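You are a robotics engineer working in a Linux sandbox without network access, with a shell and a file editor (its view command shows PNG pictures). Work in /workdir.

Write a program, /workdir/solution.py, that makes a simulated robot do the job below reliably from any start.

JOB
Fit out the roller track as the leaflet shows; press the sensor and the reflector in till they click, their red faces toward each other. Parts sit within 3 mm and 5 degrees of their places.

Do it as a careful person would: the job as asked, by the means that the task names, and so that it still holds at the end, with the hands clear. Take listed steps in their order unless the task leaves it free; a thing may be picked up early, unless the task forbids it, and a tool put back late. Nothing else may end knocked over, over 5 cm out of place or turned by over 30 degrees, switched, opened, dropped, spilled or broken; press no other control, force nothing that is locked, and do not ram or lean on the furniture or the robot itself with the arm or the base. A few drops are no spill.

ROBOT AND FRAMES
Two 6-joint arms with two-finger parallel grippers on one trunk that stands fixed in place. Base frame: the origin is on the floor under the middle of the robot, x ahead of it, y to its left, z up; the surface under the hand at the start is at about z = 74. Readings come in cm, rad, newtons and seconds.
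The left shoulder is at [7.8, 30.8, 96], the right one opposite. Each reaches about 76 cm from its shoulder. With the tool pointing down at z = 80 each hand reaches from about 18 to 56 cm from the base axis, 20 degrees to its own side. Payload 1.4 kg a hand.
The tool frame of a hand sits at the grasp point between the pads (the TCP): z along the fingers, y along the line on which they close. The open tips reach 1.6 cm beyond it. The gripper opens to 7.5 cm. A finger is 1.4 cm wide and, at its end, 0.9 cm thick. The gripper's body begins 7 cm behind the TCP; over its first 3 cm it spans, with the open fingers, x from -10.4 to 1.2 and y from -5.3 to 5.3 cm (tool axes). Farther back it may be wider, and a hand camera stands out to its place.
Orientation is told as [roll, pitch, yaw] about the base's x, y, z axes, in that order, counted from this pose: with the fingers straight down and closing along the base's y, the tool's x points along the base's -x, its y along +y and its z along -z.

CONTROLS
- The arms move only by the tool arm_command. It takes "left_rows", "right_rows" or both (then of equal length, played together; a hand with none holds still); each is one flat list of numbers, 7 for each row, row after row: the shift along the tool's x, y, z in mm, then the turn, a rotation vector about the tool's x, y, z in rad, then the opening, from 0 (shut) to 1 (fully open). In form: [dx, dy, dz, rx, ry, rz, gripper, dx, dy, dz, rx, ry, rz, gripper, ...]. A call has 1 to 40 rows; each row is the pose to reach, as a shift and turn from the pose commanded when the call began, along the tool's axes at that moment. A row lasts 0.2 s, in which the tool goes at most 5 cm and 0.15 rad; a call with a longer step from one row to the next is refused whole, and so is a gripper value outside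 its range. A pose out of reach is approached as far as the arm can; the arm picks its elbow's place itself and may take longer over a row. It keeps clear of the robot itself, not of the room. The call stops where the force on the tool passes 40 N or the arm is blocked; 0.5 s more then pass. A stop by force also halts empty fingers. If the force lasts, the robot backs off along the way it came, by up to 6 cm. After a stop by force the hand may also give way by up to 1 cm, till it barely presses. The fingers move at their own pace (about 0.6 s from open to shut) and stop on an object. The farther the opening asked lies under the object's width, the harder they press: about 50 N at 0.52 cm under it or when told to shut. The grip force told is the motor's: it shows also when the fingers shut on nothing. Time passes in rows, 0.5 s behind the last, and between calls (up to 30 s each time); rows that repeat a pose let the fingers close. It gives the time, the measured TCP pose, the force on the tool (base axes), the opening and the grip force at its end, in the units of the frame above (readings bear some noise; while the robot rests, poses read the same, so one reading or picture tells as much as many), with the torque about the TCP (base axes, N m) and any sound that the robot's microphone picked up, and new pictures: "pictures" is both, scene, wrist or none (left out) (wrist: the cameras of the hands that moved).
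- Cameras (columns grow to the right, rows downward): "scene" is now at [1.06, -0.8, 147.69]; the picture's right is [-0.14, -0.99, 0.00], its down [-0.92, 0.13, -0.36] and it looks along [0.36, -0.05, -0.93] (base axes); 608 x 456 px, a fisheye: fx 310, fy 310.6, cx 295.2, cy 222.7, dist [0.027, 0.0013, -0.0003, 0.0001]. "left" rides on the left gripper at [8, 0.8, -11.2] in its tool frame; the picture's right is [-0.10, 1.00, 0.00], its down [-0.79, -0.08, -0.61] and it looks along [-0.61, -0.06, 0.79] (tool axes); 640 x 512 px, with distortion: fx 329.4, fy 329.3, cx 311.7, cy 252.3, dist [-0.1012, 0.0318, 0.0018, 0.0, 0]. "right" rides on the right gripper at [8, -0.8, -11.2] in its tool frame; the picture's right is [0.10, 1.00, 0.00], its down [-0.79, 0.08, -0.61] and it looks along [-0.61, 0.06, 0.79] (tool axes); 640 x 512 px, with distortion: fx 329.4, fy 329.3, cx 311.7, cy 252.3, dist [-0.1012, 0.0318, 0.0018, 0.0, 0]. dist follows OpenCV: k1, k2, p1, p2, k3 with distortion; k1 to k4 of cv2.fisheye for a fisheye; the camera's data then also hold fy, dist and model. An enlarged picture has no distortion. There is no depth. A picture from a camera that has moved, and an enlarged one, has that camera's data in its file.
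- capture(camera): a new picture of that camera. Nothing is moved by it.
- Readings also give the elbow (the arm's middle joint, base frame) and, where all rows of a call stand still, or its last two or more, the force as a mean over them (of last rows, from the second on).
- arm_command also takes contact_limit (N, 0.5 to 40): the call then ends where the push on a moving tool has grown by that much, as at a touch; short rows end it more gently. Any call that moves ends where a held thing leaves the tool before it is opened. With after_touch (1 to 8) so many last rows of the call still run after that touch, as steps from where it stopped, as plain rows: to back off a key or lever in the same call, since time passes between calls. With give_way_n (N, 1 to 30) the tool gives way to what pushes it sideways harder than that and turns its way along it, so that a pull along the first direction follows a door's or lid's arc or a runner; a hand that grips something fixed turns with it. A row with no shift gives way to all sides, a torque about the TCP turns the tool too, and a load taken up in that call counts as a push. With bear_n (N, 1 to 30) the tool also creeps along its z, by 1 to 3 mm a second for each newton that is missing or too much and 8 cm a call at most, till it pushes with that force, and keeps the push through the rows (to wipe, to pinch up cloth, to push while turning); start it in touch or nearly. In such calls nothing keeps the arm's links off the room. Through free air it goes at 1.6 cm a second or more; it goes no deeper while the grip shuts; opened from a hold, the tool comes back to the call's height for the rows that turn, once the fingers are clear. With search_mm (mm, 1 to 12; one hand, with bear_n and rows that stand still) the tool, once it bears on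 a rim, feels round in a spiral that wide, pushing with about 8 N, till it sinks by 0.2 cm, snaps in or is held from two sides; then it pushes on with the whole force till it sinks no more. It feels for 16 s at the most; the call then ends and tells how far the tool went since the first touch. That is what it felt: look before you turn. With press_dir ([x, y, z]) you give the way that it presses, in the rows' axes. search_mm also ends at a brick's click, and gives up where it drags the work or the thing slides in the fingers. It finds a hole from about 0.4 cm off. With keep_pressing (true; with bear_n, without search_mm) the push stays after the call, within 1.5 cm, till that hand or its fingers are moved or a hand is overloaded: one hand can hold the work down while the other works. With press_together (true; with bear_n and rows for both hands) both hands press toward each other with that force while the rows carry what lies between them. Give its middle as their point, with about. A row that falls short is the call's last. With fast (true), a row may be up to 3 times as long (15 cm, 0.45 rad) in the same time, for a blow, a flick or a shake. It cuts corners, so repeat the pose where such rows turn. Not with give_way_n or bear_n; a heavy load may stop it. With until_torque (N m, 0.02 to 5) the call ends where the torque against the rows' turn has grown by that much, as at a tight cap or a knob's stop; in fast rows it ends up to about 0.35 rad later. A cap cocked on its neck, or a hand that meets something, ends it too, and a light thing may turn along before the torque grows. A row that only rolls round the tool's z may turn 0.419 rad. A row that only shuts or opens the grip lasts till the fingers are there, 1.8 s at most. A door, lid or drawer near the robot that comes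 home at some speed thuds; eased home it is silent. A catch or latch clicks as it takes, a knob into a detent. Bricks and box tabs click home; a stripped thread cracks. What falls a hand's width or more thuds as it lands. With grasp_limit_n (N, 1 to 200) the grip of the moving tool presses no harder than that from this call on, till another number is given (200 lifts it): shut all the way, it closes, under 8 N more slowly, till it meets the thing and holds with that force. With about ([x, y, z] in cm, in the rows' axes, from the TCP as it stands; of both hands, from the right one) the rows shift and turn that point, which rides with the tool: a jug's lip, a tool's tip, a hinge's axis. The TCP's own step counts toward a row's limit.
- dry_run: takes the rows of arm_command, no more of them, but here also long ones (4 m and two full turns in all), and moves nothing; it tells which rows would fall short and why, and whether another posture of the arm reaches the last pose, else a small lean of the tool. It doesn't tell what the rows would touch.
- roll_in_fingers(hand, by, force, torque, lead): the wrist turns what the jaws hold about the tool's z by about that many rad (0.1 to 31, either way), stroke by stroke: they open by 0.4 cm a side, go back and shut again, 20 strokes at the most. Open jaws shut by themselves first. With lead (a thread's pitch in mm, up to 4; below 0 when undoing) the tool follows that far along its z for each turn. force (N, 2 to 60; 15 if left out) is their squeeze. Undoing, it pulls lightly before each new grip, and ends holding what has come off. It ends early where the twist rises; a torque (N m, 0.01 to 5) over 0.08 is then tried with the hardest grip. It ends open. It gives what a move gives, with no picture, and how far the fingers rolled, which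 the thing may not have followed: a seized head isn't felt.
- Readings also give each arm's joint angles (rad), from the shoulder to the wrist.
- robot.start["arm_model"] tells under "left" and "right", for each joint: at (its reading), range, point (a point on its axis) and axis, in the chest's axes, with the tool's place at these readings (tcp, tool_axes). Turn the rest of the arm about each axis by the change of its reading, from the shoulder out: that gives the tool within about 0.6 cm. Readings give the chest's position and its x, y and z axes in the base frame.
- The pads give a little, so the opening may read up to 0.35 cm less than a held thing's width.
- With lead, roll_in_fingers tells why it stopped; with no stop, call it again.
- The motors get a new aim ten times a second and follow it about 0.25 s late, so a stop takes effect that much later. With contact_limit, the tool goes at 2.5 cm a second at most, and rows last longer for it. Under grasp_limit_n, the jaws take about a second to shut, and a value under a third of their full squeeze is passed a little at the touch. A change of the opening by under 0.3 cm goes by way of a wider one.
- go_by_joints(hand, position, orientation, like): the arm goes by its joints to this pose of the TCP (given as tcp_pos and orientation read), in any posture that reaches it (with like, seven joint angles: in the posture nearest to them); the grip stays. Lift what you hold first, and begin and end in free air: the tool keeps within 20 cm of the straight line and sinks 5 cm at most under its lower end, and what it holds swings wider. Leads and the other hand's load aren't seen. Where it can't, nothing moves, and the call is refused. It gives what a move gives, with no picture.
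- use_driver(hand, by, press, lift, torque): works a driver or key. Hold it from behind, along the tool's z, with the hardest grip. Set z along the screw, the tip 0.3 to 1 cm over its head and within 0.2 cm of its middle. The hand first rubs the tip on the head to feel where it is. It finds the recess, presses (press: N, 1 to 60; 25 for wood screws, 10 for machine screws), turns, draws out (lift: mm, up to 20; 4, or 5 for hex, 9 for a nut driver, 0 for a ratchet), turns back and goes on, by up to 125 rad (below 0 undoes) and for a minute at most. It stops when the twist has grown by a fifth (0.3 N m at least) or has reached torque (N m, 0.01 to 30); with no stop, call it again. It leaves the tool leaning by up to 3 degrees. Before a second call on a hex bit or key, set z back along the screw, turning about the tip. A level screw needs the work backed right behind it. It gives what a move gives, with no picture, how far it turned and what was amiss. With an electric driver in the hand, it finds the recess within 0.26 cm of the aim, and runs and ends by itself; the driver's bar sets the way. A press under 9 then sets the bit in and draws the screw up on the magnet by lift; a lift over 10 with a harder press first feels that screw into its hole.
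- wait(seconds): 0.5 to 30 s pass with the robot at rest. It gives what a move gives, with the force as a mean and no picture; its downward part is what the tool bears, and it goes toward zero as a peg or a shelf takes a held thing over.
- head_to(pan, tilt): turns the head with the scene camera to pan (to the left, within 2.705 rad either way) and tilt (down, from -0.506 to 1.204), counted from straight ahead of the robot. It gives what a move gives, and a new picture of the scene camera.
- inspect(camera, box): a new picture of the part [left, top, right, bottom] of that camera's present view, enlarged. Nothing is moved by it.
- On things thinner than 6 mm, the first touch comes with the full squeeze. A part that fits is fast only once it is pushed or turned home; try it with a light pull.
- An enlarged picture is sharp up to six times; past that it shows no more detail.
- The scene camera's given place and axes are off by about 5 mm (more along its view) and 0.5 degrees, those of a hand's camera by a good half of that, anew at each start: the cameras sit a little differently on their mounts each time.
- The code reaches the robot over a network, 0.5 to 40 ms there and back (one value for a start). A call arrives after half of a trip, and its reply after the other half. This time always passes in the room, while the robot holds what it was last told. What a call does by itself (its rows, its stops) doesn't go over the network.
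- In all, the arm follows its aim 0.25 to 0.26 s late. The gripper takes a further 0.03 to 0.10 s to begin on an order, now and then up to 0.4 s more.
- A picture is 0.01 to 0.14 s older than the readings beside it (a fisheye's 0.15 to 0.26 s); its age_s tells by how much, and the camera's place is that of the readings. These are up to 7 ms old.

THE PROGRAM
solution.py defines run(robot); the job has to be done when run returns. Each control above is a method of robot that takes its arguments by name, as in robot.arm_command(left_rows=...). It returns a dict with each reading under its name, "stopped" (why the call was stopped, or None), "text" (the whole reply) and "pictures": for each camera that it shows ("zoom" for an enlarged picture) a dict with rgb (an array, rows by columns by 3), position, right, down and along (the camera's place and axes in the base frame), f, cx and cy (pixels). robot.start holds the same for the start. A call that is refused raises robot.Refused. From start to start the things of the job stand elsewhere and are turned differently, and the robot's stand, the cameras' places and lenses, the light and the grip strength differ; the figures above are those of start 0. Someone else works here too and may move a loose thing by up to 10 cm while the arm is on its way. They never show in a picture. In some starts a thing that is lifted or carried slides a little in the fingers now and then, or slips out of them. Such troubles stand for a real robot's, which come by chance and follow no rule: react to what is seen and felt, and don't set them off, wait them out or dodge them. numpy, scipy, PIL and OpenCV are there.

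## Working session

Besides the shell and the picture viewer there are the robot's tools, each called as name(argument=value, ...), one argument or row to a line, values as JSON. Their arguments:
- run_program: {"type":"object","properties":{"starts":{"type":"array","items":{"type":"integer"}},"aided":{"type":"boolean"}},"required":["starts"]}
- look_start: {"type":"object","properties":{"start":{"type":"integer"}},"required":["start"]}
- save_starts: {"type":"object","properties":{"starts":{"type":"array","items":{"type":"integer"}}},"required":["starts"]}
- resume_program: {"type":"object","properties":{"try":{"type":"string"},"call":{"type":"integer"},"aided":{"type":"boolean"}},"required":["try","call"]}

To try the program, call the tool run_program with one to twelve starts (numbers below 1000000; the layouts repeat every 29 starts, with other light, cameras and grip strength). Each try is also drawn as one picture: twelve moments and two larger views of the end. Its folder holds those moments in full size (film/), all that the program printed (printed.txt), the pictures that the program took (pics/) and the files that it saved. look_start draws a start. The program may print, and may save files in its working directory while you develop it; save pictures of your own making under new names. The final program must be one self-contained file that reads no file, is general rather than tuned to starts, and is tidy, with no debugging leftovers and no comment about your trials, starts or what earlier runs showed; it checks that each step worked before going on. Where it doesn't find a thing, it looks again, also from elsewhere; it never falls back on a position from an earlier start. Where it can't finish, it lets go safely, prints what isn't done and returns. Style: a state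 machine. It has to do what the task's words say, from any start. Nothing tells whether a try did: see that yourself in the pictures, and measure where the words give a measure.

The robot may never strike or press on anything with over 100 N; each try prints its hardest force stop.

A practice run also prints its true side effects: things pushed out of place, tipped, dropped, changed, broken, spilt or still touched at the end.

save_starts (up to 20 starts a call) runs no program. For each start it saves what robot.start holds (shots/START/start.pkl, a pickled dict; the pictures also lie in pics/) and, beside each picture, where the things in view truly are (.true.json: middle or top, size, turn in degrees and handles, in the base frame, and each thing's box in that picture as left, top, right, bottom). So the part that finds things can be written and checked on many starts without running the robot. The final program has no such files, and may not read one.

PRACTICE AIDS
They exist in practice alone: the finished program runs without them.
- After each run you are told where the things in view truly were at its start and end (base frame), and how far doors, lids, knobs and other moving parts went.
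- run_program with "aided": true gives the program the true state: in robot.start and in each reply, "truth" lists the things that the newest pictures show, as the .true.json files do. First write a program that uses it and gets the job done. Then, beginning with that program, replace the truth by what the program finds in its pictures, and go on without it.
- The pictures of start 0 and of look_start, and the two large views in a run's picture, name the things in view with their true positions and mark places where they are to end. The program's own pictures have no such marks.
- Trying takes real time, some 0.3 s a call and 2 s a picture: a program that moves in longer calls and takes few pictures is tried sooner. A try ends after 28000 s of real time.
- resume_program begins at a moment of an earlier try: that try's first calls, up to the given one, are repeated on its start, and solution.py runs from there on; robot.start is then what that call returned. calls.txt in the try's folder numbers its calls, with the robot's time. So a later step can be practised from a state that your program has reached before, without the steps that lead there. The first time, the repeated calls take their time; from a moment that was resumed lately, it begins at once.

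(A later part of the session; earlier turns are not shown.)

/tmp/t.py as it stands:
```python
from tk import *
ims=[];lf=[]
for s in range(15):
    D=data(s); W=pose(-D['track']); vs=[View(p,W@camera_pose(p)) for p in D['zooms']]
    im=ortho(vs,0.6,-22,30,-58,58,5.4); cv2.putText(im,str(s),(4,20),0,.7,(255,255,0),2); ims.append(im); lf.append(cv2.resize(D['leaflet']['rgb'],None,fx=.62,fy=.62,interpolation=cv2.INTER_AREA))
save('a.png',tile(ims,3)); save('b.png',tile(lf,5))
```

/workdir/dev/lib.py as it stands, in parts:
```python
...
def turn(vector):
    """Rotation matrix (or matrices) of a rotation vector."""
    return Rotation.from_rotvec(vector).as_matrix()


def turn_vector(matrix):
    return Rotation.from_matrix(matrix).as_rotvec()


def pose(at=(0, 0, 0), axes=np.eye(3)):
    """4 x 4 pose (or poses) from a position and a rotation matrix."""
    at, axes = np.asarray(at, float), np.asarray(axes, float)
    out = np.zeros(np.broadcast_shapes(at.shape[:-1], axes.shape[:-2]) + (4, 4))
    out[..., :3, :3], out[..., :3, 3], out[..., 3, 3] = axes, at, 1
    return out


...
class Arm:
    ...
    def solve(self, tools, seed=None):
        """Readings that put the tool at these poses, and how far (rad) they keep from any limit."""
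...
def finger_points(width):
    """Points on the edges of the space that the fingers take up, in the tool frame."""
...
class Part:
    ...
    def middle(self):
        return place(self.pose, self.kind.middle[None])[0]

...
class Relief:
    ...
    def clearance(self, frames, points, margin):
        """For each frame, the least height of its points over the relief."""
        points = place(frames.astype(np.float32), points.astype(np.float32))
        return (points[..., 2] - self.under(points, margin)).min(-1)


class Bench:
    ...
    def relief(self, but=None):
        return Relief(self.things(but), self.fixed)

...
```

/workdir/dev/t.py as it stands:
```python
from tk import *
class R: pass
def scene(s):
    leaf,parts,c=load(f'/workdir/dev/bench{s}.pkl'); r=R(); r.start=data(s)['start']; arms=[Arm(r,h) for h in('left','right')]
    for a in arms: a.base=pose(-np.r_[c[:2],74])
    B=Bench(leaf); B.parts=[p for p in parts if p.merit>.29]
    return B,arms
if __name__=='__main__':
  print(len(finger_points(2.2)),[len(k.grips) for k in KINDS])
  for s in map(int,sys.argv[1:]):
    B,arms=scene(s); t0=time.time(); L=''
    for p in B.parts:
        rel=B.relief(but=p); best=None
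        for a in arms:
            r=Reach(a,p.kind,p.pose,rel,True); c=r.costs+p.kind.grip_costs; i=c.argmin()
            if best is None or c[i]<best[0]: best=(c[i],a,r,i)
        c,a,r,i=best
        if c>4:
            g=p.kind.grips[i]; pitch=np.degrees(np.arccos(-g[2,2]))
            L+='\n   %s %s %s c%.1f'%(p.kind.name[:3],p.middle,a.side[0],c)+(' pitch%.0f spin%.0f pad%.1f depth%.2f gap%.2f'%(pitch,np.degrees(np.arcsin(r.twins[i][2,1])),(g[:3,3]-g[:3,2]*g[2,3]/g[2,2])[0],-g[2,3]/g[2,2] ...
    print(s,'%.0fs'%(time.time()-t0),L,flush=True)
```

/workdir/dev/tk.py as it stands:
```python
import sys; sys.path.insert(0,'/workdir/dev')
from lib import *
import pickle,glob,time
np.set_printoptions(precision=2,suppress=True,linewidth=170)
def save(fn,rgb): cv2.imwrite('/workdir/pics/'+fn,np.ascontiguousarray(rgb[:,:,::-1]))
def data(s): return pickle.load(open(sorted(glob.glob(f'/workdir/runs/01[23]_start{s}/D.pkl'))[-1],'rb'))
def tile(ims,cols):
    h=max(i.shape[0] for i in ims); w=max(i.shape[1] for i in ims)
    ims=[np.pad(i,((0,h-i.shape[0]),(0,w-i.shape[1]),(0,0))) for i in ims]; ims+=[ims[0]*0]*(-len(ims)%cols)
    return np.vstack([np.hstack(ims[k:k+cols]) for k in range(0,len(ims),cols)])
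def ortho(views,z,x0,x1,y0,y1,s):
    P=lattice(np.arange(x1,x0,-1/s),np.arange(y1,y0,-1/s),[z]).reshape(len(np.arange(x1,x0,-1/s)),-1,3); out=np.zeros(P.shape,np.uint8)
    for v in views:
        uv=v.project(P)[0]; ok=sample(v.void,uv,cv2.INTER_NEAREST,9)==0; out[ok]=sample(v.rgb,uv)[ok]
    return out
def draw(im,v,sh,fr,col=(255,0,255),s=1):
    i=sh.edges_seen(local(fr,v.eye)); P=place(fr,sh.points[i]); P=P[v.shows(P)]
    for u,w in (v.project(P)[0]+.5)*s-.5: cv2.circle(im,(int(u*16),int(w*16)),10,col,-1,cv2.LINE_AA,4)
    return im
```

```bash
cd /workdir && cat > dev/t2.py <<'E'
from t import *
for s,xy in ((10,(10.5,4.3)),(2,(8.2,4.1)),(7,(25.4,28.4)),(7,(-10.2,-12)),(9,(2.7,-15)),(3,(13.9,17.2))):
    B,arms=scene(s); p=min(B.parts,key=lambda p:np.linalg.norm(p.middle[:2]-xy)); k=p.kind; rel=B.relief(but=p)
    print(s,k.name,p.middle,'axis',p.pose[:3,0],'leaf',B.leaflet[:2,3],turn_vector(B.leaflet[:3,:3])[2]/DEG)
    spins=np.array(SPINS if k.rolls else (0,))
    twins=(p.pose@k.twins[:,None]@pose(axes=turn(np.outer(spins*DEG,X)))).reshape(-1,4,4); tools=(twins[:,None]@k.grips).reshape(-1,4,4)
    w=k.widths[0]
    for g,m,c in ((.25,.2,.17),(.12,.1,0)):
        a=rel.clearance(tools,finger_points(w+2*g),m)>c; b=a.copy(); b[a]=rel.clearance(tools[a],BODY_POINTS,1.0)>.6; b2=a.copy(); b2[a]=rel.clearance(tools[a],BODY_POINTS,.5)>.3
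        print('  ',g,a.sum(),b.sum(),b2.sum(),[((r:=arm.solve(tools[b2])[1])>0.03).sum() if b2.any() else 0 for arm in arms])
E
python dev/t2.py
```

```text
10 brake roller [10.54  4.28  1.02] axis [ 0.11  0.99 -0.  ] leaf [14.74  0.36] -0.46779182901901883
   0.25 348 136 228 [np.int64(0), np.int64(0)]
   0.12 1134 373 593 [np.int64(19), np.int64(0)]
2 steel roller [8.2  4.08 1.91] axis [0.21 0.98 0.  ] leaf [14.06 -0.67] 1.0492730895152607
   0.25 821 47 150 [np.int64(0), np.int64(0)]
   0.12 1706 150 340 [np.int64(0), np.int64(0)]
7 steel roller [25.43 28.41  1.11] axis [ 0.31  0.95 -0.01] leaf [12.15 -1.88] -0.14354709136013463
   0.25 2461 958 1079 [np.int64(0), np.int64(0)]
   0.12 4135 1594 1780 [np.int64(4), np.int64(0)]
7 sensor [-10.2  -12.03   2.6 ] axis [ 0.72 -0.69  0.01] leaf [12.15 -1.88] -0.14354709136013463
   0.25 10 10 10 [np.int64(3), np.int64(0)]
   0.12 13 12 13 [np.int64(5), np.int64(0)]
9 sensor [  2.67 -15.07   3.47] axis [0.63 0.78 0.  ] leaf [13.47 -1.64] -2.0356694623102833
   0.25 0 0 0 [0, 0]
   0.12 5 3 3 [np.int64(0), np.int64(3)]
3 brake roller [13.88 17.19  0.97] axis [ 0.11  0.99 -0.01] leaf [15.14 -0.43] -0.6274572452885137
   0.25 4 2 2 [np.int64(2), np.int64(1)]
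   0.12 194 119 137 [np.int64(133), np.int64(14)]
```

```bash
cd /workdir && ls runs | tail -8; grep -hE "heard|stopped|reach" runs/01[4-9]*/log.txt | cut -c1-330 | head -20; grep -E "held|locate" runs/014*/log.txt | awk '{print $2,$3,$4,$5,$6,$7}' | head -60 | paste - - - ; grep "==" runs/017*/log.txt | head -30
```

```text
013_start8
013_start9
014_start1
015_start1
016_start1
017_start4
018_start4
019_start4
  c98 r n4  at[-11.97 -14.22 8.89] w7.49 F[4 2 -2]  / heard: thud, thud
  c130 l n17 {'contact_limit': 8} at[-0.23 5.29 5.92] w2.05 F[-5 1 0]  / stopped in row 11 (left hand): the force on the tool changed by as much as was asked; the commanded pose now lies on the row's line, as far along as the tool got
  c182 l n18 {'contact_limit': 8} at[-0.10 -6.93 6.73] w2.04 F[-7 5 -0]  / stopped in row 12 (left hand): the force on the tool changed by as much as was asked; the commanded pose now lies on the row's line, as far along as the tool got
  c237 l n18 {'contact_limit': 8} at[-0.26 13.27 5.38] w2.02 F[-1 1 1]  / stopped in row 18 (left hand): the force on the tool changed by as much as was asked; the commanded pose now lies on the row's line, as far along as the tool got
  c256 l n15  at[1.66 24.21 8.98] w0.00 F[-4 -2 0]  / stopped in row 4 (left hand): the held thing left the tool; the commanded pose is now the measured one
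  c315 l n20 {'contact_limit': 8} at[-0.09 9.29 7.39] w2.03 F[1 -0 -0]  / stopped in row 2 (left hand): the force on the tool changed by as much as was asked; the commanded pose now lies on the row's line, as far along as the tool got
  c353 l n19 {'contact_limit': 8} at[0.21 1.34 7.17] w2.02 F[-2 0 -0]  / stopped in row 3 (left hand): the force on the tool changed by as much as was asked; the commanded pose now lies on the row's line, as far along as the tool got
  c400 l n18 {'contact_limit': 8} at[-0.51 -2.77 6.79] w2.03 F[-1 -0 0]  / stopped in row 11 (left hand): the force on the tool changed by as much as was asked; the commanded pose now lies on the row's line, as far along as the tool got
  c401 l n3 {'bear_n': 10, 'search_mm': 3} at[-0.58 -2.80 6.15] w2.03 F[-1 -1 2]  / the left tool went since the first touch: [-0.07, 0.01, -0.59] / stopped in row 3 (left hand): it sank and bears again, or is held from two sides; the commanded pose is now the measured one
  c420 l n8 {'contact_limit': 15} at[24.35 36.04 3.28] w3.80 F[-4 -1 0]  / stopped in row 6 (left hand): the force on the tool changed by as much as was asked; the commanded pose now lies on the row's line, as far along as the tool got
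  c423 l n31  at[-9.20 12.27 24.52] w0.01 F[3 -1 2]  / heard: thud, thud / stopped in row 19 (left hand): the held thing left the tool; the commanded pose is now the measured one
  c183 r n32  at[-7.28 -11.17 9.60] lag[-0.06 -0.18 -0.35] w1.99 F[-0 0 2] heard: snap
  c227 r n5  at[7.40 -11.08 10.01] lag[0.05 -0.04 -0.92] w0.96 F[3 -0 4] heard: snap
locate e0.34 p1.00 s0.59 at[0.20 2.74	locate e0.17 p1.00 s0.49 at[4.01 5.29	locate e0.77 p1.00 s0.44 at[1.10 -0.89
locate e0.74 p1.00 s0.33 at[0.04 -0.40	locate e0.64 p1.00 s0.55 at[0.34 0.03	locate e0.57 p1.00 s0.29 at[0.01 -0.31
locate e0.69 p1.00 s0.48 at[0.03 0.22	locate e0.74 p1.00 s0.36 at[-0.05 -0.12	locate e0.68 p1.00 s0.26 at[0.02 0.08
locate e0.62 p1.00 s0.19 at[0.10 0.27	held steel roller e0.53 p0.97 s0.75	locate e0.65 p1.00 s0.18 at[-0.10 -0.16
held steel roller e0.55 p0.96 s0.75	locate e0.66 p1.00 s0.18 at[-0.05 -0.05	held steel roller e0.54 p0.96 s0.75
locate e0.67 p1.00 s0.18 at[0.00 0.04	held steel roller e0.54 p0.96 s0.75	locate e0.63 p1.00 s0.23 at[0.12 0.06
locate e0.66 p1.00 s0.48 at[-0.17 0.03	locate e0.67 p1.00 s0.43 at[0.05 0.04	locate e0.66 p1.00 s0.23 at[-0.26 0.11
held reflector e0.63 p0.50 s0.53 at[-11.29	locate e0.64 p1.00 s0.20 at[-0.01 -0.06	held reflector e0.68 p0.47 s0.53 at[-11.57
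locate e0.66 p1.00 s0.23 at[0.08 -0.02	locate e0.77 p1.00 s0.25 at[-0.10 0.13	locate e0.75 p1.00 s0.18 at[0.00 -0.05
locate e0.69 p1.00 s0.40 at[-0.06 -0.10	held brake roller e0.68 p0.93 s0.74	locate e0.70 p1.00 s0.35 at[-0.03 0.10
held brake roller e0.65 p0.94 s0.74	locate e0.71 p1.00 s0.35 at[0.07 -0.01	held brake roller e0.64 p0.95 s0.74
locate e0.71 p1.00 s0.33 at[-0.02 -0.13	held brake roller e0.58 p0.87 s0.74	locate e0.70 p1.00 s0.39 at[-0.10 0.04
locate e0.58 p1.00 s0.19 at[0.02 0.01	locate e0.60 p1.00 s0.18 at[-0.17 0.04	locate e0.71 p1.00 s0.29 at[0.01 -0.27
held brake roller e0.52 p0.96 s0.75	locate e0.72 p1.00 s0.29 at[0.05 0.01	held brake roller e0.60 p0.96 s0.76
locate e0.71 p1.00 s0.30 at[0.06 0.21	held brake roller e0.62 p0.93 s0.76	locate e0.72 p1.00 s0.29 at[-0.04 -0.07
held brake roller e0.61 p0.95 s0.76	locate e0.72 p1.00 s0.29 at[0.02 0.06	held brake roller e0.58 p0.94 s0.75
locate e0.68 p1.00 s0.26 at[-0.13 -0.27	held brake roller e0.52 p0.86 s0.75	locate e0.72 p1.00 s0.33 at[0.11 0.23
locate e0.66 p1.00 s0.14 at[0.06 0.04	locate e0.65 p1.00 s0.13 at[0.00 0.11	locate e0.68 p1.00 s0.31 at[-0.05 -0.12
held steel roller e0.54 p0.88 s0.74	locate e0.69 p1.00 s0.29 at[0.11 0.32	held steel roller e0.51 p0.90 s0.74
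locate e0.69 p1.00 s0.31 at[-0.07 -0.32	held steel roller e0.58 p0.88 s0.74	locate e0.68 p1.00 s0.30 at[0.08 0.02
== find_track call 0 t 0 real 0
== survey call 5 t 8 real 19
== calibrate call 14 t 14 real 54
== choose call 31 t 84 real 122
== approach call 31 t 84 real 124
== grasp call 35 t 94 real 134
== carry call 44 t 109 real 147
== align call 47 t 118 real 157
== insert call 54 t 128 real 174
== release call 64 t 143 real 196
== check call 68 t 150 real 203
== choose call 69 t 150 real 206
== approach call 69 t 150 real 207
== grasp call 73 t 159 real 217
== carry call 82 t 175 real 229
== align call 85 t 183 real 237
== insert call 94 t 196 real 252
== release call 105 t 216 real 273
== check call 109 t 223 real 278
== choose call 110 t 223 real 280
== approach call 110 t 223 real 281
== grasp call 114 t 231 real 288
== carry call 123 t 246 real 298
== align call 126 t 252 real 303
== insert call 135 t 266 real 317
== release call 150 t 289 real 344
== check call 154 t 296 real 350
== choose call 155 t 296 real 351
== approach call 155 t 296 real 352
== grasp call 159 t 305 real 369
```

```bash
cd /workdir && awk '/c243 /,/c262 /' runs/014*/log.txt | cut -c1-200; grep -E "held (refl|sensor|end|side)" runs/017*/log.txt | cut -c1-110; cat runs/017*/printed.txt | tail -5; ls runs/017*
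```

```text
  c243 l n11  at[2.45 25.42 10.13] w7.50 F[-1 -1 0] 
  f091 locate e0.66 p1.00 s0.28 at[0.06 -0.01 -0.04][-0.1 0.1 0.3] sd[0.020 0.007 0.045]
  f092 part steel roller e0.53 p0.96 s1.00 at[2.38 25.48 1.68][-0.3 0.5 62.0] sd[0.024 0.031 0.104]
  c245 l n5  at[2.49 25.53 6.11] w3.79 F[-2 -1 0] 
  c246 l n1  at[2.32 25.41 5.77] w3.79 F[-5 -2 0] 
  f093 locate e0.64 p1.00 s0.23 at[-0.13 -0.06 0.04][0.0 -0.1 -0.3] sd[0.019 0.006 0.037]
  f094 part steel roller e0.61 p1.00 s1.00 at[2.36 25.46 1.76][-0.2 0.6 62.1] sd[0.021 0.029 0.080]
== grasp call 247 t 439 real 547
  c248 l n1  at[2.29 25.68 5.41] w3.79 F[-7 -2 1] 
  c249 l n1  at[2.30 25.44 5.55] w3.79 F[-2 -1 -1] 
  c250 l n1  at[2.34 25.41 5.54] w3.79 F[-0 0 -0] 
  c251 l n9 {'contact_limit': 15} at[2.70 25.52 3.63] w3.79 F[-1 -1 1] 
  c252 l n1 {'contact_limit': 15} at[2.33 25.43 3.01] w3.79 F[-8 -1 1] 
  # at grip [0.04 0.04 0.01][-0.1 0.2 0.1]
  c253 l n4  at[2.32 25.44 2.98] w2.04 F[-2 -0 2] 
  c254 l n7  at[2.01 25.38 5.24] w2.04 F[1 0 -2] 
== carry call 254 t 449 real 555
  c255 l n3  at[1.97 25.36 6.67] w2.16 F[-0 0 -2] 
  c256 l n15  at[1.66 24.21 8.98] w0.00 F[-4 -2 0]  / stopped in row 4 (left hand): the held thing left the tool; the commanded pose is now the measured one
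== recover call 256 t 451 real 557
== survey call 256 t 451 real 557
  c257 l n16  at[-39.77 45.56 25.13] w0.00 F[0 2 0] 
  f095 survey ste [16.3 26.1 1.1] m0.58; ste [1.9 25.5 1.8] m0.56; ste [24.8 36.2 1.2] m0.53; ste [-3.5 29.2 1.7] m0.48; sid [6.8 -30.4 0.9] m0.76; sid [1.2 -25.2 0.9] m0.76; end [10.0 -38.5 3.6] m0.3
== calibrate call 266 t 456 real 591
== choose call 266 t 456 real 591
  MOVE steel roller left from [1.9 25.5 1.8] to [0.0 9.3 4.5] cost 1.5 tilt 0/0 gap 0.80
== approach call 266 t 456 real 595
  c267 l n16  at[1.80 25.81 9.94] w7.51 F[-2 -0 -0] 
  f096 locate e0.65 p1.00 s0.28 at[0.03 -0.19 -0.02][-0.0 -0.0 -0.0] sd[0.021 0.006 0.044]
  f097 part steel roller e0.56 p0.94 s1.00 at[1.89 25.49 1.69][-0.1 0.2 62.0] sd[0.023 0.027 0.099]
  c269 l n5  at[2.22 25.49 6.23] w3.80 F[0 -0 0] 
  c270 l n1  at[1.87 25.45 5.73] w3.80 F[-7 -1 0] 
  c271 l n1  at[1.91 25.51 5.78] w3.80 F[-2 -1 -0] 
  f098 locate e0.64 p1.00 s0.24 at[-0.15 0.06 0.03][-0.0 -0.0 -0.1] sd[0.019 0.006 0.037]
  f099 part steel roller e0.58 p1.00 s1.00 at[1.87 25.49 1.76][-0.1 0.5 62.2] sd[0.021 0.030 0.082]
== grasp call 272 t 489 real 620
  c273 l n1  at[1.97 25.44 5.76] w3.80 F[0 1 0] 
  c274 l n1  at[1.79 25.46 5.58] w3.80 F[-5 -1 -0] 
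  c275 l n1  at[1.81 25.55 5.61] w3.80 F[3 1 0] 
  c276 l n1  at[1.79 25.46 5.53] w3.80 F[1 -0 1] 
  c277 l n1  at[1.79 25.46 5.53] w3.80 F[-2 -1 -0] 
  c278 l n9 {'contact_limit': 15} at[2.11 25.42 3.38] w3.80 F[-1 -0 1] 
  c279 l n1 {'contact_limit': 15} at[1.89 25.46 3.08] w3.80 F[1 0 0] 
  # at grip [-0.02 0.04 -0.07][0.2 0.0 -0.2]
  c280 l n4  at[1.81 25.48 2.99] w2.04 F[-2 -1 0] 
  c281 l n7  at[1.58 25.43 5.34] w2.04 F[6 1 -3] 
== carry call 281 t 500 real 629
  c282 l n3  at[1.42 25.23 6.67] w2.04 F[1 1 -4] 
  c283 l n15  at[0.20 9.72 11.88] w2.04 F[-5 2 -1] 
  c284 l n4  at[0.37 9.47 9.00] w2.04 F[1 0 2] 
== align call 284 t 507 real 634
  f100 locate e0.69 p1.00 s0.36 at[-0.21 -0.13 -0.01][-0.0 0.2 -0.1] sd[0.007 0.006 0.010]
  f101 held steel roller e0.56 p0.91 s0.74 at[0.66 9.60 7.93][0.1 0.2 0.8] sd[0.034 0.016 0.065]
  # align [-0.66 -0.30 -1.76][-0.0 -0.2 -0.8]
  c286 l n5  at[-0.18 9.43 7.17] w2.04 F[1 -0 0] 
  c287 l n1  at[-0.09 9.33 7.06] w2.04 F[8 -2 -2] 
  c288 l n1  at[-0.31 9.35 7.05] w2.04 F[0 1 -2] 
  c289 l n1  at[-0.17 9.23 7.27] w2.04 F[-6 2 -3] 
  c290 l n1  at[-0.14 9.30 7.27] w2.04 F[-1 1 -0] 
  f102 locate e0.67 p1.00 s0.34 at[-0.01 0.07 0.07][-0.0 0.1 0.0] sd[0.006 0.006 0.008]
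  f103 held steel roller e0.56 p0.89 s0.74 at[-0.02 9.23 6.13][0.1 -0.1 -0.1] sd[0.034 0.013 0.064]
  # align [0.02 0.07 0.04][0.0 0.1 0.1]
  c292 l n1  at[-0.09 9.26 7.24] w2.04 F[-1 1 -1] 
  c293 l n1  at[-0.12 9.35 7.25] w2.04 F[2 -0 -2] 
  c294 l n1  at[-0.17 9.24 7.21] w2.04 F[-2 1 0] 
  c295 l n1  at[-0.16 9.36 7.26] w2.04 F[5 -1 -2] 
  c296 l n1  at[-0.16 9.36 7.26] w2.04 F[-2 0 -0] 
  f104 locate e0.68 p1.00 s0.35 at[0.05 0.12 -0.01][-0.0 0.0 0.2] sd[0.006 0.006 0.008]
  f105 held steel roller e0.56 p0.89 s0.74 at[-0.06 9.24 6.20][0.2 0.1 -0.1] sd[0.034 0.013 0.064]
  # align [0.06 0.06 -0.03][-0.0 -0.1 0.1]
  c298 l n1  at[-0.19 9.24 7.28] w2.04 F[-2 0 -1] 
  c299 l n1  at[-0.02 9.18 7.25] w2.04 F[3 0 -0] 
  c300 l n1  at[-0.14 9.30 7.20] w2.04 F[0 1 0] 
  f106 locate e0.68 p1.00 s0.35 at[0.06 0.06 0.01][0.0 -0.0 0.1] sd[0.006 0.006 0.009]
  f107 held steel roller e0.56 p0.89 s0.74 at[-0.06 9.23 6.11][0.2 -0.1 0.1] sd[0.033 0.013 0.064]
  # align [0.06 0.07 0.06][0.0 0.1 -0.1]
  c302 l n1  at[-0.16 9.23 7.21] w2.03 F[-0 -0 -1] 
  c303 l n1  at[-0.08 9.34 7.38] w2.03 F[-4 1 0] 
  c304 l n1  at[-0.05 9.28 7.37] w2.03 F[0 -1 -0] 
  c305 l n1  at[-0.17 9.38 7.33] w2.03 F[-9 2 -0] 
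  c306 l n1  at[-0.12 9.31 7.31] w2.03 F[-3 0 -0] 
  f108 locate e0.68 p1.00 s0.34 at[-0.02 -0.06 -0.01][0.0 -0.0 -0.0] sd[0.006 0.006 0.009]
  f109 held steel roller e0.58 p0.92 s0.74 at[0.03 9.37 6.26][0.3 -0.0 -0.0] sd[0.033 0.013 0.063]
  # align [-0.03 -0.07 -0.09][0.0 0.0 0.0]
  c308 l n1  at[-0.15 9.30 7.25] w2.03 F[-1 1 -1] 
  f110 locate e0.68 p1.00 s0.34 at[-0.05 -0.07 -0.01][-0.0 0.0 -0.1] sd[0.006 0.006 0.009]
  f111 held steel roller e0.56 p0.88 s0.74 at[-0.01 9.37 6.19][0.4 0.4 -0.0] sd[0.033 0.013 0.064]
  # align [0.01 -0.07 -0.02][-0.0 -0.4 -0.0]
  c310 l n1  at[-0.09 9.32 7.00] w2.03 F[3 -1 -0] 
  c311 l n1  at[-0.14 9.30 7.01] w2.03 F[0 -0 -1] 
  c312 l n1  at[-0.23 9.33 7.03] w2.03 F[-1 1 -2] 
  c313 l n1  at[-0.06 9.31 7.44] w2.03 F[5 -1 -1] 
  c314 l n1  at[-0.07 9.36 7.45] w2.03 F[0 0 -1] 
== insert call 314 t 532 real 671
  c315 l n20 {'contact_limit': 8} at[-0.09 9.29 7.39] w2.03 F[1 -0 -0]  / stopped in row 2 (left hand): the force on the tool changed by as much as was asked; the commanded pose now lies on the row's 
  # inserted [-0.03 0.01 -1.86][0.0 0.3 -0.3]
  c316 l n3 {'bear_n': 10, 'search_mm': 3} at[0.14 9.25 6.06] w2.03 F[2 -0 11]  / the left tool went since the first touch: [0.01, -0.03, -0.42]
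  # searched [-0.26 0.05 -0.52][0.5 1.1 -0.1]
  f112 locate e0.66 p1.00 s0.31 at[0.05 -0.03 -0.19][0.1 -0.1 -0.1] sd[0.006 0.006 0.009]
  f113 held steel roller e0.64 p0.83 s0.73 at[0.24 9.28 5.30][-0.2 -6.3 0.1] sd[0.031 0.013 0.058]
  # seated [-0.24 0.02 -0.83][0.2 6.3 -0.1]
== release call 317 t 551 real 692
  c318 l n4  at[-0.48 9.48 4.42] w2.90 F[2 0 3] 
  c319 l n7  at[-0.57 9.42 6.26] w2.93 F[2 -0 -1] 
  c320 l n4  at[-0.65 9.48 8.98] w7.50 F[3 -0 -0] 
== check call 320 t 557 real 697
  f114 locate e0.70 p1.00 s0.39 at[0.01 0.05 0.24][-0.0 -0.0 0.1] sd[0.006 0.006 0.009]
  f115 part steel roller e0.72 p0.99 s0.92 at[0.23 9.27 5.25][0.1 -5.9 0.2] sd[0.047 0.012 0.086]
  # placed [-0.23 0.03 -0.78][-0.0 5.9 -0.2]
== choose call 321 t 557 real 699
  MOVE steel roller left from [-3.5 29.2 1.7] to [0.0 1.3 4.5] cost 1.0 tilt 0/0 gap 0.80
== approach call 321 t 557 real 702
  c322 l n15  at[-3.82 29.02 7.31] w7.50 F[1 0 -0] 
  f116 locate e0.69 p1.00 s0.21 at[0.12 0.07 0.02][-0.1 -0.1 0.2] sd[0.029 0.007 0.072]
  f117 part steel roller e0.39 p1.00 s1.00 at[-3.46 29.16 1.72][-0.4 0.4 90.4] sd[0.021 0.039 0.097]
  c324 l n2  at[-3.37 29.30 6.13] w3.78 F[-3 -1 1] 
  c325 l n1  at[-3.37 29.33 5.98] w3.78 F[0 -1 1] 
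  c326 l n1  at[-3.46 29.23 5.75] w3.78 F[5 1 -0] 
  f118 locate e0.69 p1.00 s0.20 at[-0.06 -0.03 0.03][-0.0 -0.0 -0.1] sd[0.028 0.007 0.064]
  f119 part steel roller e0.50 p1.00 s1.00 at[-3.46 29.16 1.74][-0.1 0.2 90.4] sd[0.013 0.034 0.082]
== grasp call 327 t 569 real 717
  c328 l n1  at[-3.62 29.15 5.32] w3.78 F[-2 -0 0] 
  c329 l n1  at[-3.51 29.13 5.20] w3.78 F[-3 -1 0] 
  c330 l n1  at[-3.52 29.12 5.27] w3.78 F[1 1 -1] 
  c331 l n1  at[-3.38 29.25 5.50] w3.78 F[6 1 -1] 
  c332 l n1  at[-3.46 29.11 5.54] w3.78 F[-5 -2 0] 
  c333 l n9 {'contact_limit': 15} at[-3.17 29.25 3.28] w3.78 F[-0 -1 1] 
  c334 l n1 {'contact_limit': 15} at[-3.36 29.21 2.94] w3.78 F[-4 -2 1] 
  c335 l n1 {'contact_limit': 15} at[-3.42 29.27 2.88] w3.77 F[-6 -3 3] 
  # at grip [-0.04 -0.10 -0.04][-0.1 0.3 -0.1]
  c336 l n4  at[-3.40 29.22 2.88] w2.02 F[-2 -1 2] 
  c337 l n7  at[-3.90 28.98 5.16] w2.02 F[-0 1 -2] 
== carry call 337 t 582 real 728
  c338 l n21  at[-0.51 1.39 9.29] w2.02 F[-4 1 -1] 
  c339 l n4  at[-0.23 1.39 6.84] w2.02 F[-3 1 3] 
== align call 339 t 589 real 735
  f120 locate e0.69 p1.00 s0.30 at[-0.04 -0.06 -0.03][-0.0 0.1 -0.1] sd[0.005 0.006 0.007]
  f121 held steel roller e0.58 p0.90 s0.75 at[-0.28 1.44 5.79][0.4 0.9 0.2] sd[0.035 0.013 0.068]
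  # align [0.28 -0.14 0.38][0.0 -0.9 -0.2]
  c341 l n2  at[-0.25 1.39 6.96] w2.02 F[-1 1 1] 
  c342 l n1  at[-0.06 1.33 7.01] w2.02 F[6 -2 -1] 
  c343 l n1  at[0.19 1.27 6.94] w2.02 F[2 0 0] 
  c344 l n1  at[0.09 1.37 6.98] w2.02 F[11 -5 -3] 
  c345 l n1  at[-0.06 1.18 7.21] w2.02 F[7 -3 -2] 
  f122 locate e0.67 p1.00 s0.30 at[-0.05 -0.09 0.15][0.0 -0.1 0.0] sd[0.006 0.006 0.007]
  f123 held steel roller e0.59 p0.89 s0.75 at[-0.10 1.28 6.00][0.4 0.6 -0.3] sd[0.032 0.013 0.063]
  # align [0.10 0.02 0.17][0.0 -0.6 0.3]
  c347 l n1  at[0.11 1.38 7.23] w2.02 F[-5 2 -2] 
  c348 l n1  at[0.11 1.28 7.25] w2.02 F[1 -1 0] 
  c349 l n1  at[0.09 1.34 7.25] w2.02 F[2 -1 -1] 
  c350 l n1  at[0.09 1.35 7.25] w2.02 F[2 -1 -1] 
  c351 l n1  at[0.05 1.26 7.25] w2.02 F[2 -1 -1] 
  f124 locate e0.67 p1.00 s0.30 at[-0.02 0.01 -0.01][-0.0 0.1 0.0] sd[0.006 0.006 0.007]
  f125 held steel roller e0.59 p0.90 s0.75 at[-0.03 1.25 6.24][0.6 -0.2 -0.1] sd[0.032 0.013 0.061]
  # align [0.03 0.05 -0.07][-0.0 0.2 0.1]
== insert call 352 t 599 real 753
  c353 l n19 {'contact_limit': 8} at[0.21 1.34 7.17] w2.02 F[-2 0 -0]  / stopped in row 3 (left hand): the force on the tool changed by as much as was asked; the commanded pose now lies on the row's l
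  # inserted [-0.11 -0.04 -1.67][0.2 0.3 -0.2]
  c354 l n3 {'bear_n': 10, 'search_mm': 3} at[0.14 1.27 5.30] w2.02 F[-4 1 10]  / the left tool went since the first touch: [0.01, -0.01, -0.1]
  # searched [-0.05 0.03 0.20][0.1 0.8 -0.0]
  f126 locate e0.73 p1.00 s0.27 at[0.07 0.02 -0.24][-0.2 0.0 0.1] sd[0.006 0.006 0.008]
  f127 held steel roller e0.55 p0.78 s0.75 at[0.01 1.24 4.59][0.8 0.4 -0.3] sd[0.044 0.012 0.071]
  # seated [-0.01 0.06 -0.12][-0.8 -0.4 0.3]
== release call 355 t 620 real 781
  c356 l n4  at[0.41 1.02 4.23] w2.89 F[-1 1 5] 
  c357 l n7  at[-0.28 1.34 5.20] w2.93 F[-0 1 -1] 
  c358 l n4  at[-0.38 0.88 7.73] w7.49 F[-3 1 -1] 
== check call 358 t 626 real 785
  f128 locate e0.68 p1.00 s0.31 at[0.08 0.25 0.20][0.2 0.0 0.1] sd[0.006 0.006 0.008]
  f129 part steel roller e0.72 p0.97 s0.75 at[-0.09 1.25 4.74][-0.0 1.3 -0.1] sd[0.062 0.009 0.100]
  # placed [0.09 0.05 -0.27][-0.0 -1.3 0.1]
== choose call 359 t 626 real 788
  MOVE steel roller left from [16.3 26.1 1.1] to [0.0 -2.7 4.5] cost 4.1 tilt 31/37 gap 0.80
== approach call 359 t 626 real 791
  c360 l n12  at[15.32 26.17 6.26] w7.49 F[-11 -4 1] 
  f130 locate e0.64 p1.00 s0.07 at[0.08 0.27 0.04][-0.1 -0.1 -0.2] sd[0.063 0.034 0.093]
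  f131 part steel roller e0.54 p0.97 s1.00 at[15.78 25.87 1.76][10.2 -1.9 159.3] sd[0.064 0.027 0.057]
  c362 l n1  at[15.39 26.10 5.64] w3.78 F[-10 -3 1] 
  c363 l n1  at[15.52 25.83 5.77] w3.78 F[-10 -2 1] 
  c364 l n1  at[15.46 26.16 5.80] w3.78 F[-3 -1 1] 
  c365 l n1  at[15.20 26.02 5.49] w3.78 F[7 1 -0] 
  c366 l n1  at[15.19 26.13 5.49] w3.78 F[-0 0 -0] 
  f132 locate e0.60 p1.00 s0.07 at[-0.04 -0.01 0.11][-0.1 0.1 -0.2] sd[0.058 0.031 0.085]
  f133 part steel roller e0.53 p0.97 s1.00 at[15.70 25.91 1.84][10.3 -1.8 159.4] sd[0.067 0.029 0.056]
== grasp call 367 t 638 real 804
  c368 l n1  at[15.16 26.06 5.46] w3.78 F[0 0 -1] 
  c369 l n9 {'contact_limit': 15} at[15.29 26.19 3.09] w3.78 F[-2 -1 1] 
  c370 l n1 {'contact_limit': 15} at[15.46 26.21 3.13] w3.78 F[1 1 1] 
  c371 l n1 {'contact_limit': 15} at[15.23 25.96 2.61] w3.78 F[3 1 1] 
  # at grip [-0.04 0.15 0.18][-0.0 0.1 0.1]
  c372 l n4  at[15.22 26.07 2.60] w2.04 F[-2 -1 1] 
  c373 l n7  at[14.48 25.96 4.41] w2.04 F[2 0 -2] 
== carry call 373 t 648 real 812
  c374 l n25  at[-0.82 -2.75 8.99] w2.03 F[0 -0 1] 
  c375 l n4  at[-0.88 -2.79 5.96] w2.03 F[-1 1 1] 
== align call 375 t 655 real 820
  f134 locate e0.65 p1.00 s0.21 at[0.05 -0.10 0.04][-0.1 -0.2 -0.1] sd[0.010 0.009 0.007]
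  f135 held steel roller e0.44 p0.80 s0.76 at[0.13 -2.70 4.89][0.0 2.4 -0.6] sd[0.090 0.014 0.037]
  # align [-0.13 0.00 1.28][0.0 -2.4 0.6]
  c377 l n4  at[-0.92 -2.66 6.66] w2.03 F[2 -0 -1] 
  c378 l n1  at[-1.01 -2.66 6.98] w2.03 F[4 -2 -3] 
  c379 l n1  at[-1.12 -2.75 7.21] w2.03 F[5 -2 -4] 
  c380 l n1  at[-1.10 -2.76 7.22] w2.03 F[3 -1 -1] 
  c381 l n1  at[-1.21 -2.64 7.15] w2.03 F[3 -2 -2] 
  f136 locate e0.66 p1.00 s0.23 at[0.09 0.05 0.07][-0.1 -0.0 0.1] sd[0.011 0.009 0.006]
  f137 held steel roller e0.54 p0.95 s0.77 at[-0.51 -2.68 6.06][0.3 -0.4 0.1] sd[0.078 0.013 0.029]
  # align [0.51 -0.02 0.11][0.0 0.4 -0.1]
  c383 l n2  at[-0.93 -2.70 7.45] w2.03 F[-6 5 1] 
  c384 l n1  at[-0.85 -2.74 7.29] w2.03 F[-1 -1 1] 
  c385 l n1  at[-0.91 -2.69 7.18] w2.03 F[-2 1 0] 
  c386 l n1  at[-0.79 -2.67 7.12] w2.03 F[-3 2 -0] 
  c387 l n1  at[-0.71 -2.85 7.18] w2.03 F[-0 -0 -0] 
  f138 locate e0.68 p1.00 s0.21 at[0.03 0.07 -0.04][-0.0 0.0 0.1] sd[0.012 0.008 0.007]
  f139 held steel roller e0.64 p0.97 s0.77 at[-0.04 -2.91 6.22][0.2 -0.0 -0.2] sd[0.065 0.012 0.028]
  # align [0.04 0.21 -0.05][0.0 0.0 0.2]
  c389 l n1  at[-0.58 -2.74 7.25] w2.03 F[1 -2 0] 
  c390 l n1  at[-0.72 -2.66 7.08] w2.03 F[1 -0 -0] 
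  c391 l n1  at[-0.76 -2.63 7.07] w2.03 F[1 -1 -1] 
  c392 l n1  at[-0.76 -2.63 7.07] w2.03 F[0 -1 -0] 
  c393 l n1  at[-0.81 -2.63 7.04] w2.03 F[-1 0 -1] 
  f140 locate e0.66 p1.00 s0.21 at[-0.05 0.07 -0.02][0.1 0.1 0.0] sd[0.013 0.009 0.007]
  f141 held steel roller e0.64 p0.95 s0.77 at[-0.08 -2.68 6.06][0.2 0.1 0.0] sd[0.064 0.013 0.028]
  # align [0.08 -0.02 0.11][-0.0 -0.1 -0.0]
  c395 l n1  at[-0.73 -2.73 7.11] w2.03 F[-0 0 -1] 
  c396 l n1  at[-0.73 -2.73 7.11] w2.03 F[0 0 -1] 
  c397 l n1  at[-0.68 -2.65 7.12] w2.03 F[-2 1 -0] 
  c398 l n1  at[-0.71 -2.74 7.20] w2.03 F[0 -1 -1] 
  f142 locate e0.66 p1.00 s0.22 at[0.03 -0.03 0.06][-0.0 -0.1 -0.1] sd[0.015 0.008 0.007]
  f143 held steel roller e0.61 p0.97 s0.77 at[-0.02 -2.70 6.14][0.2 0.0 -0.0] sd[0.065 0.012 0.027]
  # align [0.02 -0.00 0.03][-0.0 -0.0 0.0]
== insert call 399 t 674 real 851
  c400 l n18 {'contact_limit': 8} at[-0.51 -2.77 6.79] w2.03 F[-1 -0 0]  / stopped in row 11 (left hand): the force on the tool changed by as much as was asked; the commanded pose now lies on the row'
  # inserted [-0.20 0.06 -1.32][-0.2 0.3 0.1]
  c401 l n3 {'bear_n': 10, 'search_mm': 3} at[-0.58 -2.80 6.15] w2.03 F[-1 -1 2]  / the left tool went since the first touch: [-0.07, 0.01, -0.59] / stopped in row 3 (left hand): it sank and bears aga
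  # searched [-0.13 0.08 -0.68][-1.2 1.1 0.4]
  f144 locate e0.65 p1.00 s0.19 at[0.02 0.01 -0.06][-0.0 0.0 0.0] sd[0.014 0.009 0.008]
  f145 held steel roller e0.41 p0.79 s0.74 at[0.45 -2.79 5.28][1.4 -5.6 -0.9] sd[0.091 0.014 0.033]
  # seated [-0.45 0.09 -0.81][-1.4 5.6 0.9]
== release call 402 t 681 real 862
  c403 l n4  at[-0.60 -2.80 6.21] w2.95 F[-2 0 1] 
  c404 l n7  at[-0.75 -2.60 8.67] w2.95 F[-1 -0 -2] 
  c405 l n4  at[-0.86 -2.69 11.12] w7.49 F[-0 1 -2] 
== check call 405 t 687 real 866
  f146 locate e0.69 p1.00 s0.24 at[-0.05 -0.03 -0.01][0.1 0.1 0.0] sd[0.013 0.007 0.009]
  f147 part steel roller e0.41 p0.94 s0.70 at[-0.37 -2.78 5.28][0.1 -4.5 -0.7] sd[0.120 0.011 0.072]
  # placed [0.37 0.08 -0.81][0.0 4.5 0.7]
== choose call 406 t 687 real 869
  MOVE steel roller left from [24.8 36.2 1.2] to [0.0 -10.7 4.5] cost 5.6 tilt 45/45 gap 0.80
== approach call 406 t 687 real 870
  c407 l n22  at[23.99 35.73 8.96] w7.49 F[-11 -3 -0] 
  f148 locate e0.00 p0.00 s0.00 at[0.00 0.00 0.00][0.0 0.0 0.0] sd[0.462 0.369 0.516]
  f149 part steel roller e0.66 p0.99 s0.98 at[24.97 36.45 1.61][-0.2 0.7 31.8] sd[0.061 0.035 0.049]
  c409 l n4  at[24.66 36.27 5.25] w3.80 F[-16 -3 1] 
  c410 l n1  at[24.44 36.03 4.75] w3.80 F[15 4 -2] 
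  c411 l n1  at[24.29 36.19 4.84] w3.80 F[8 1 -2] 
  c412 l n1  at[24.30 36.07 5.07] w3.80 F[-2 -0 -2] 
  c413 l n1  at[24.40 36.09 5.38] w3.80 F[-1 0 -1] 
  f150 locate e0.00 p0.00 s0.00 at[0.00 0.00 0.00][0.0 0.0 0.0] sd[0.459 0.365 0.521]
  f151 part steel roller e0.65 p0.96 s1.00 at[25.08 36.43 1.68][-0.1 0.5 31.7] sd[0.058 0.033 0.033]
== grasp call 414 t 699 real 885
  c415 l n1  at[24.52 36.08 5.36] w3.80 F[-6 -2 -1] 
  c416 l n1  at[24.61 36.10 5.37] w3.80 F[2 -0 1] 
  c417 l n1  at[24.56 36.08 5.19] w3.80 F[-4 -1 1] 
  c418 l n1  at[24.60 36.09 5.15] w3.80 F[1 -0 0] 
  c419 l n1  at[24.48 36.07 4.79] w3.80 F[-7 -1 1] 
  c420 l n8 {'contact_limit': 15} at[24.35 36.04 3.28] w3.80 F[-4 -1 0]  / stopped in row 6 (left hand): the force on the tool changed by as much as was asked; the commanded pose now lies on the row's
  # at grip [0.17 0.04 -0.92][0.2 -1.0 0.1]
  c421 l n4  at[24.41 36.09 3.34] w2.02 F[5 0 0] 
  c422 l n7  at[24.01 36.02 5.40] w2.02 F[-3 -1 -2] 
== carry call 422 t 709 real 893
  c423 l n31  at[-9.20 12.27 24.52] w0.01 F[3 -1 2]  / heard: thud, thud / stopped in row 19 (left hand): the held thing left the tool; the commanded pose is now the measured one
== recover call 423 t 714 real 898
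== survey call 423 t 714 real 898
  c424 l n15  at[-39.65 45.94 25.19] w0.01 F[2 4 2] 
  f152 survey ste [14.8 9.8 1.9] m0.26; sid [6.8 -30.4 0.9] m0.76; sid [1.2 -25.2 0.9] m0.76; end [10.0 -38.5 3.6] m0.35; sen [6.2 -20.9 2.7] m0.62
== calibrate call 433 t 718 real 929
== choose call 433 t 718 real 929
  f019 held side guide e0.48 p0.89 s0.51 at[5.14 1.04 9.61][-1.7 -0.7 -0.2] sd[0.021 0.347 0.161]
  f021 held side guide e0.48 p0.91 s0.50 at[4.84 1.34 8.17][-1.3 0.3 0.5] sd[0.025 0.347 0.169]
  f023 held side guide e0.47 p0.91 s0.60 at[5.13 0.93 5.96][-5.3 0.1 0.8] sd[0.017 0.320 0.110]
  f025 held side guide e0.49 p0.89 s0.61 at[5.12 0.80 5.83][-5.5 -0.0 0.8] sd[0.016 0.318 0.107]
  f033 held side guide e0.48 p0.88 s0.39 at[-5.00 1.22 9.75][-0.7 -0.5 -0.5] sd[0.033 0.351 0.222]
  f035 held side guide e0.47 p0.86 s0.39 at[-5.35 1.37 8.55][0.0 0.2 0.2] sd[0.035 0.351 0.223]
  f037 held side guide e0.48 p0.90 s0.38 at[-5.21 1.27 6.27][-0.2 0.0 -0.2] sd[0.035 0.351 0.227]
  f039 held side guide e0.46 p0.91 s0.42 at[-5.18 1.28 6.32][-0.9 0.1 -0.1] sd[0.039 0.351 0.221]
  f047 held end stop e0.57 p0.89 s0.70 at[0.07 -14.37 10.84][0.6 1.9 0.0] sd[0.045 0.013 0.069]
  f049 held end stop e0.58 p0.89 s0.67 at[-0.09 -14.34 9.38][-0.1 0.3 -0.2] sd[0.049 0.014 0.064]
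  f051 held end stop e0.62 p0.80 s0.69 at[-0.08 -14.28 5.88][0.2 0.1 0.1] sd[0.036 0.012 0.055]
  f053 held end stop e0.61 p0.80 s0.72 at[-0.09 -14.29 5.90][0.4 0.8 -0.1] sd[0.035 0.012 0.054]
  f061 held sensor e0.61 p0.72 s0.74 at[-7.49 -10.65 9.70][1.5 0.0 -0.4] sd[0.019 0.078 0.056]
  f063 held sensor e0.57 p0.73 s0.74 at[-7.32 -10.65 8.20][0.4 -0.1 0.2] sd[0.020 0.078 0.059]
  f065 held sensor e0.61 p0.71 s0.78 at[-7.41 -10.72 6.33][-0.6 0.7 0.0] sd[0.024 0.060 0.051]
  f067 held sensor e0.62 p0.73 s0.78 at[-7.40 -10.72 6.31][0.1 0.6 -0.3] sd[0.023 0.061 0.049]
  f075 held reflector e0.74 p0.58 s0.59 at[7.36 -10.66 9.46][0.6 -0.4 -0.3] sd[0.018 0.074 0.092]
  f077 held reflector e0.79 p0.61 s0.59 at[7.47 -10.59 8.04][0.2 -0.3 0.0] sd[0.018 0.071 0.091]
  f079 held reflector e0.72 p0.59 s0.58 at[7.43 -10.56 6.26][0.1 -0.0 0.3] sd[0.019 0.074 0.095]
  f081 held reflector e0.73 p0.61 s0.58 at[7.42 -10.59 6.11][0.6 -0.7 0.5] sd[0.022 0.072 0.093]
Done.
calls.txt
dbg
film
film.png
log.txt
pics
printed.txt
solution.py
```

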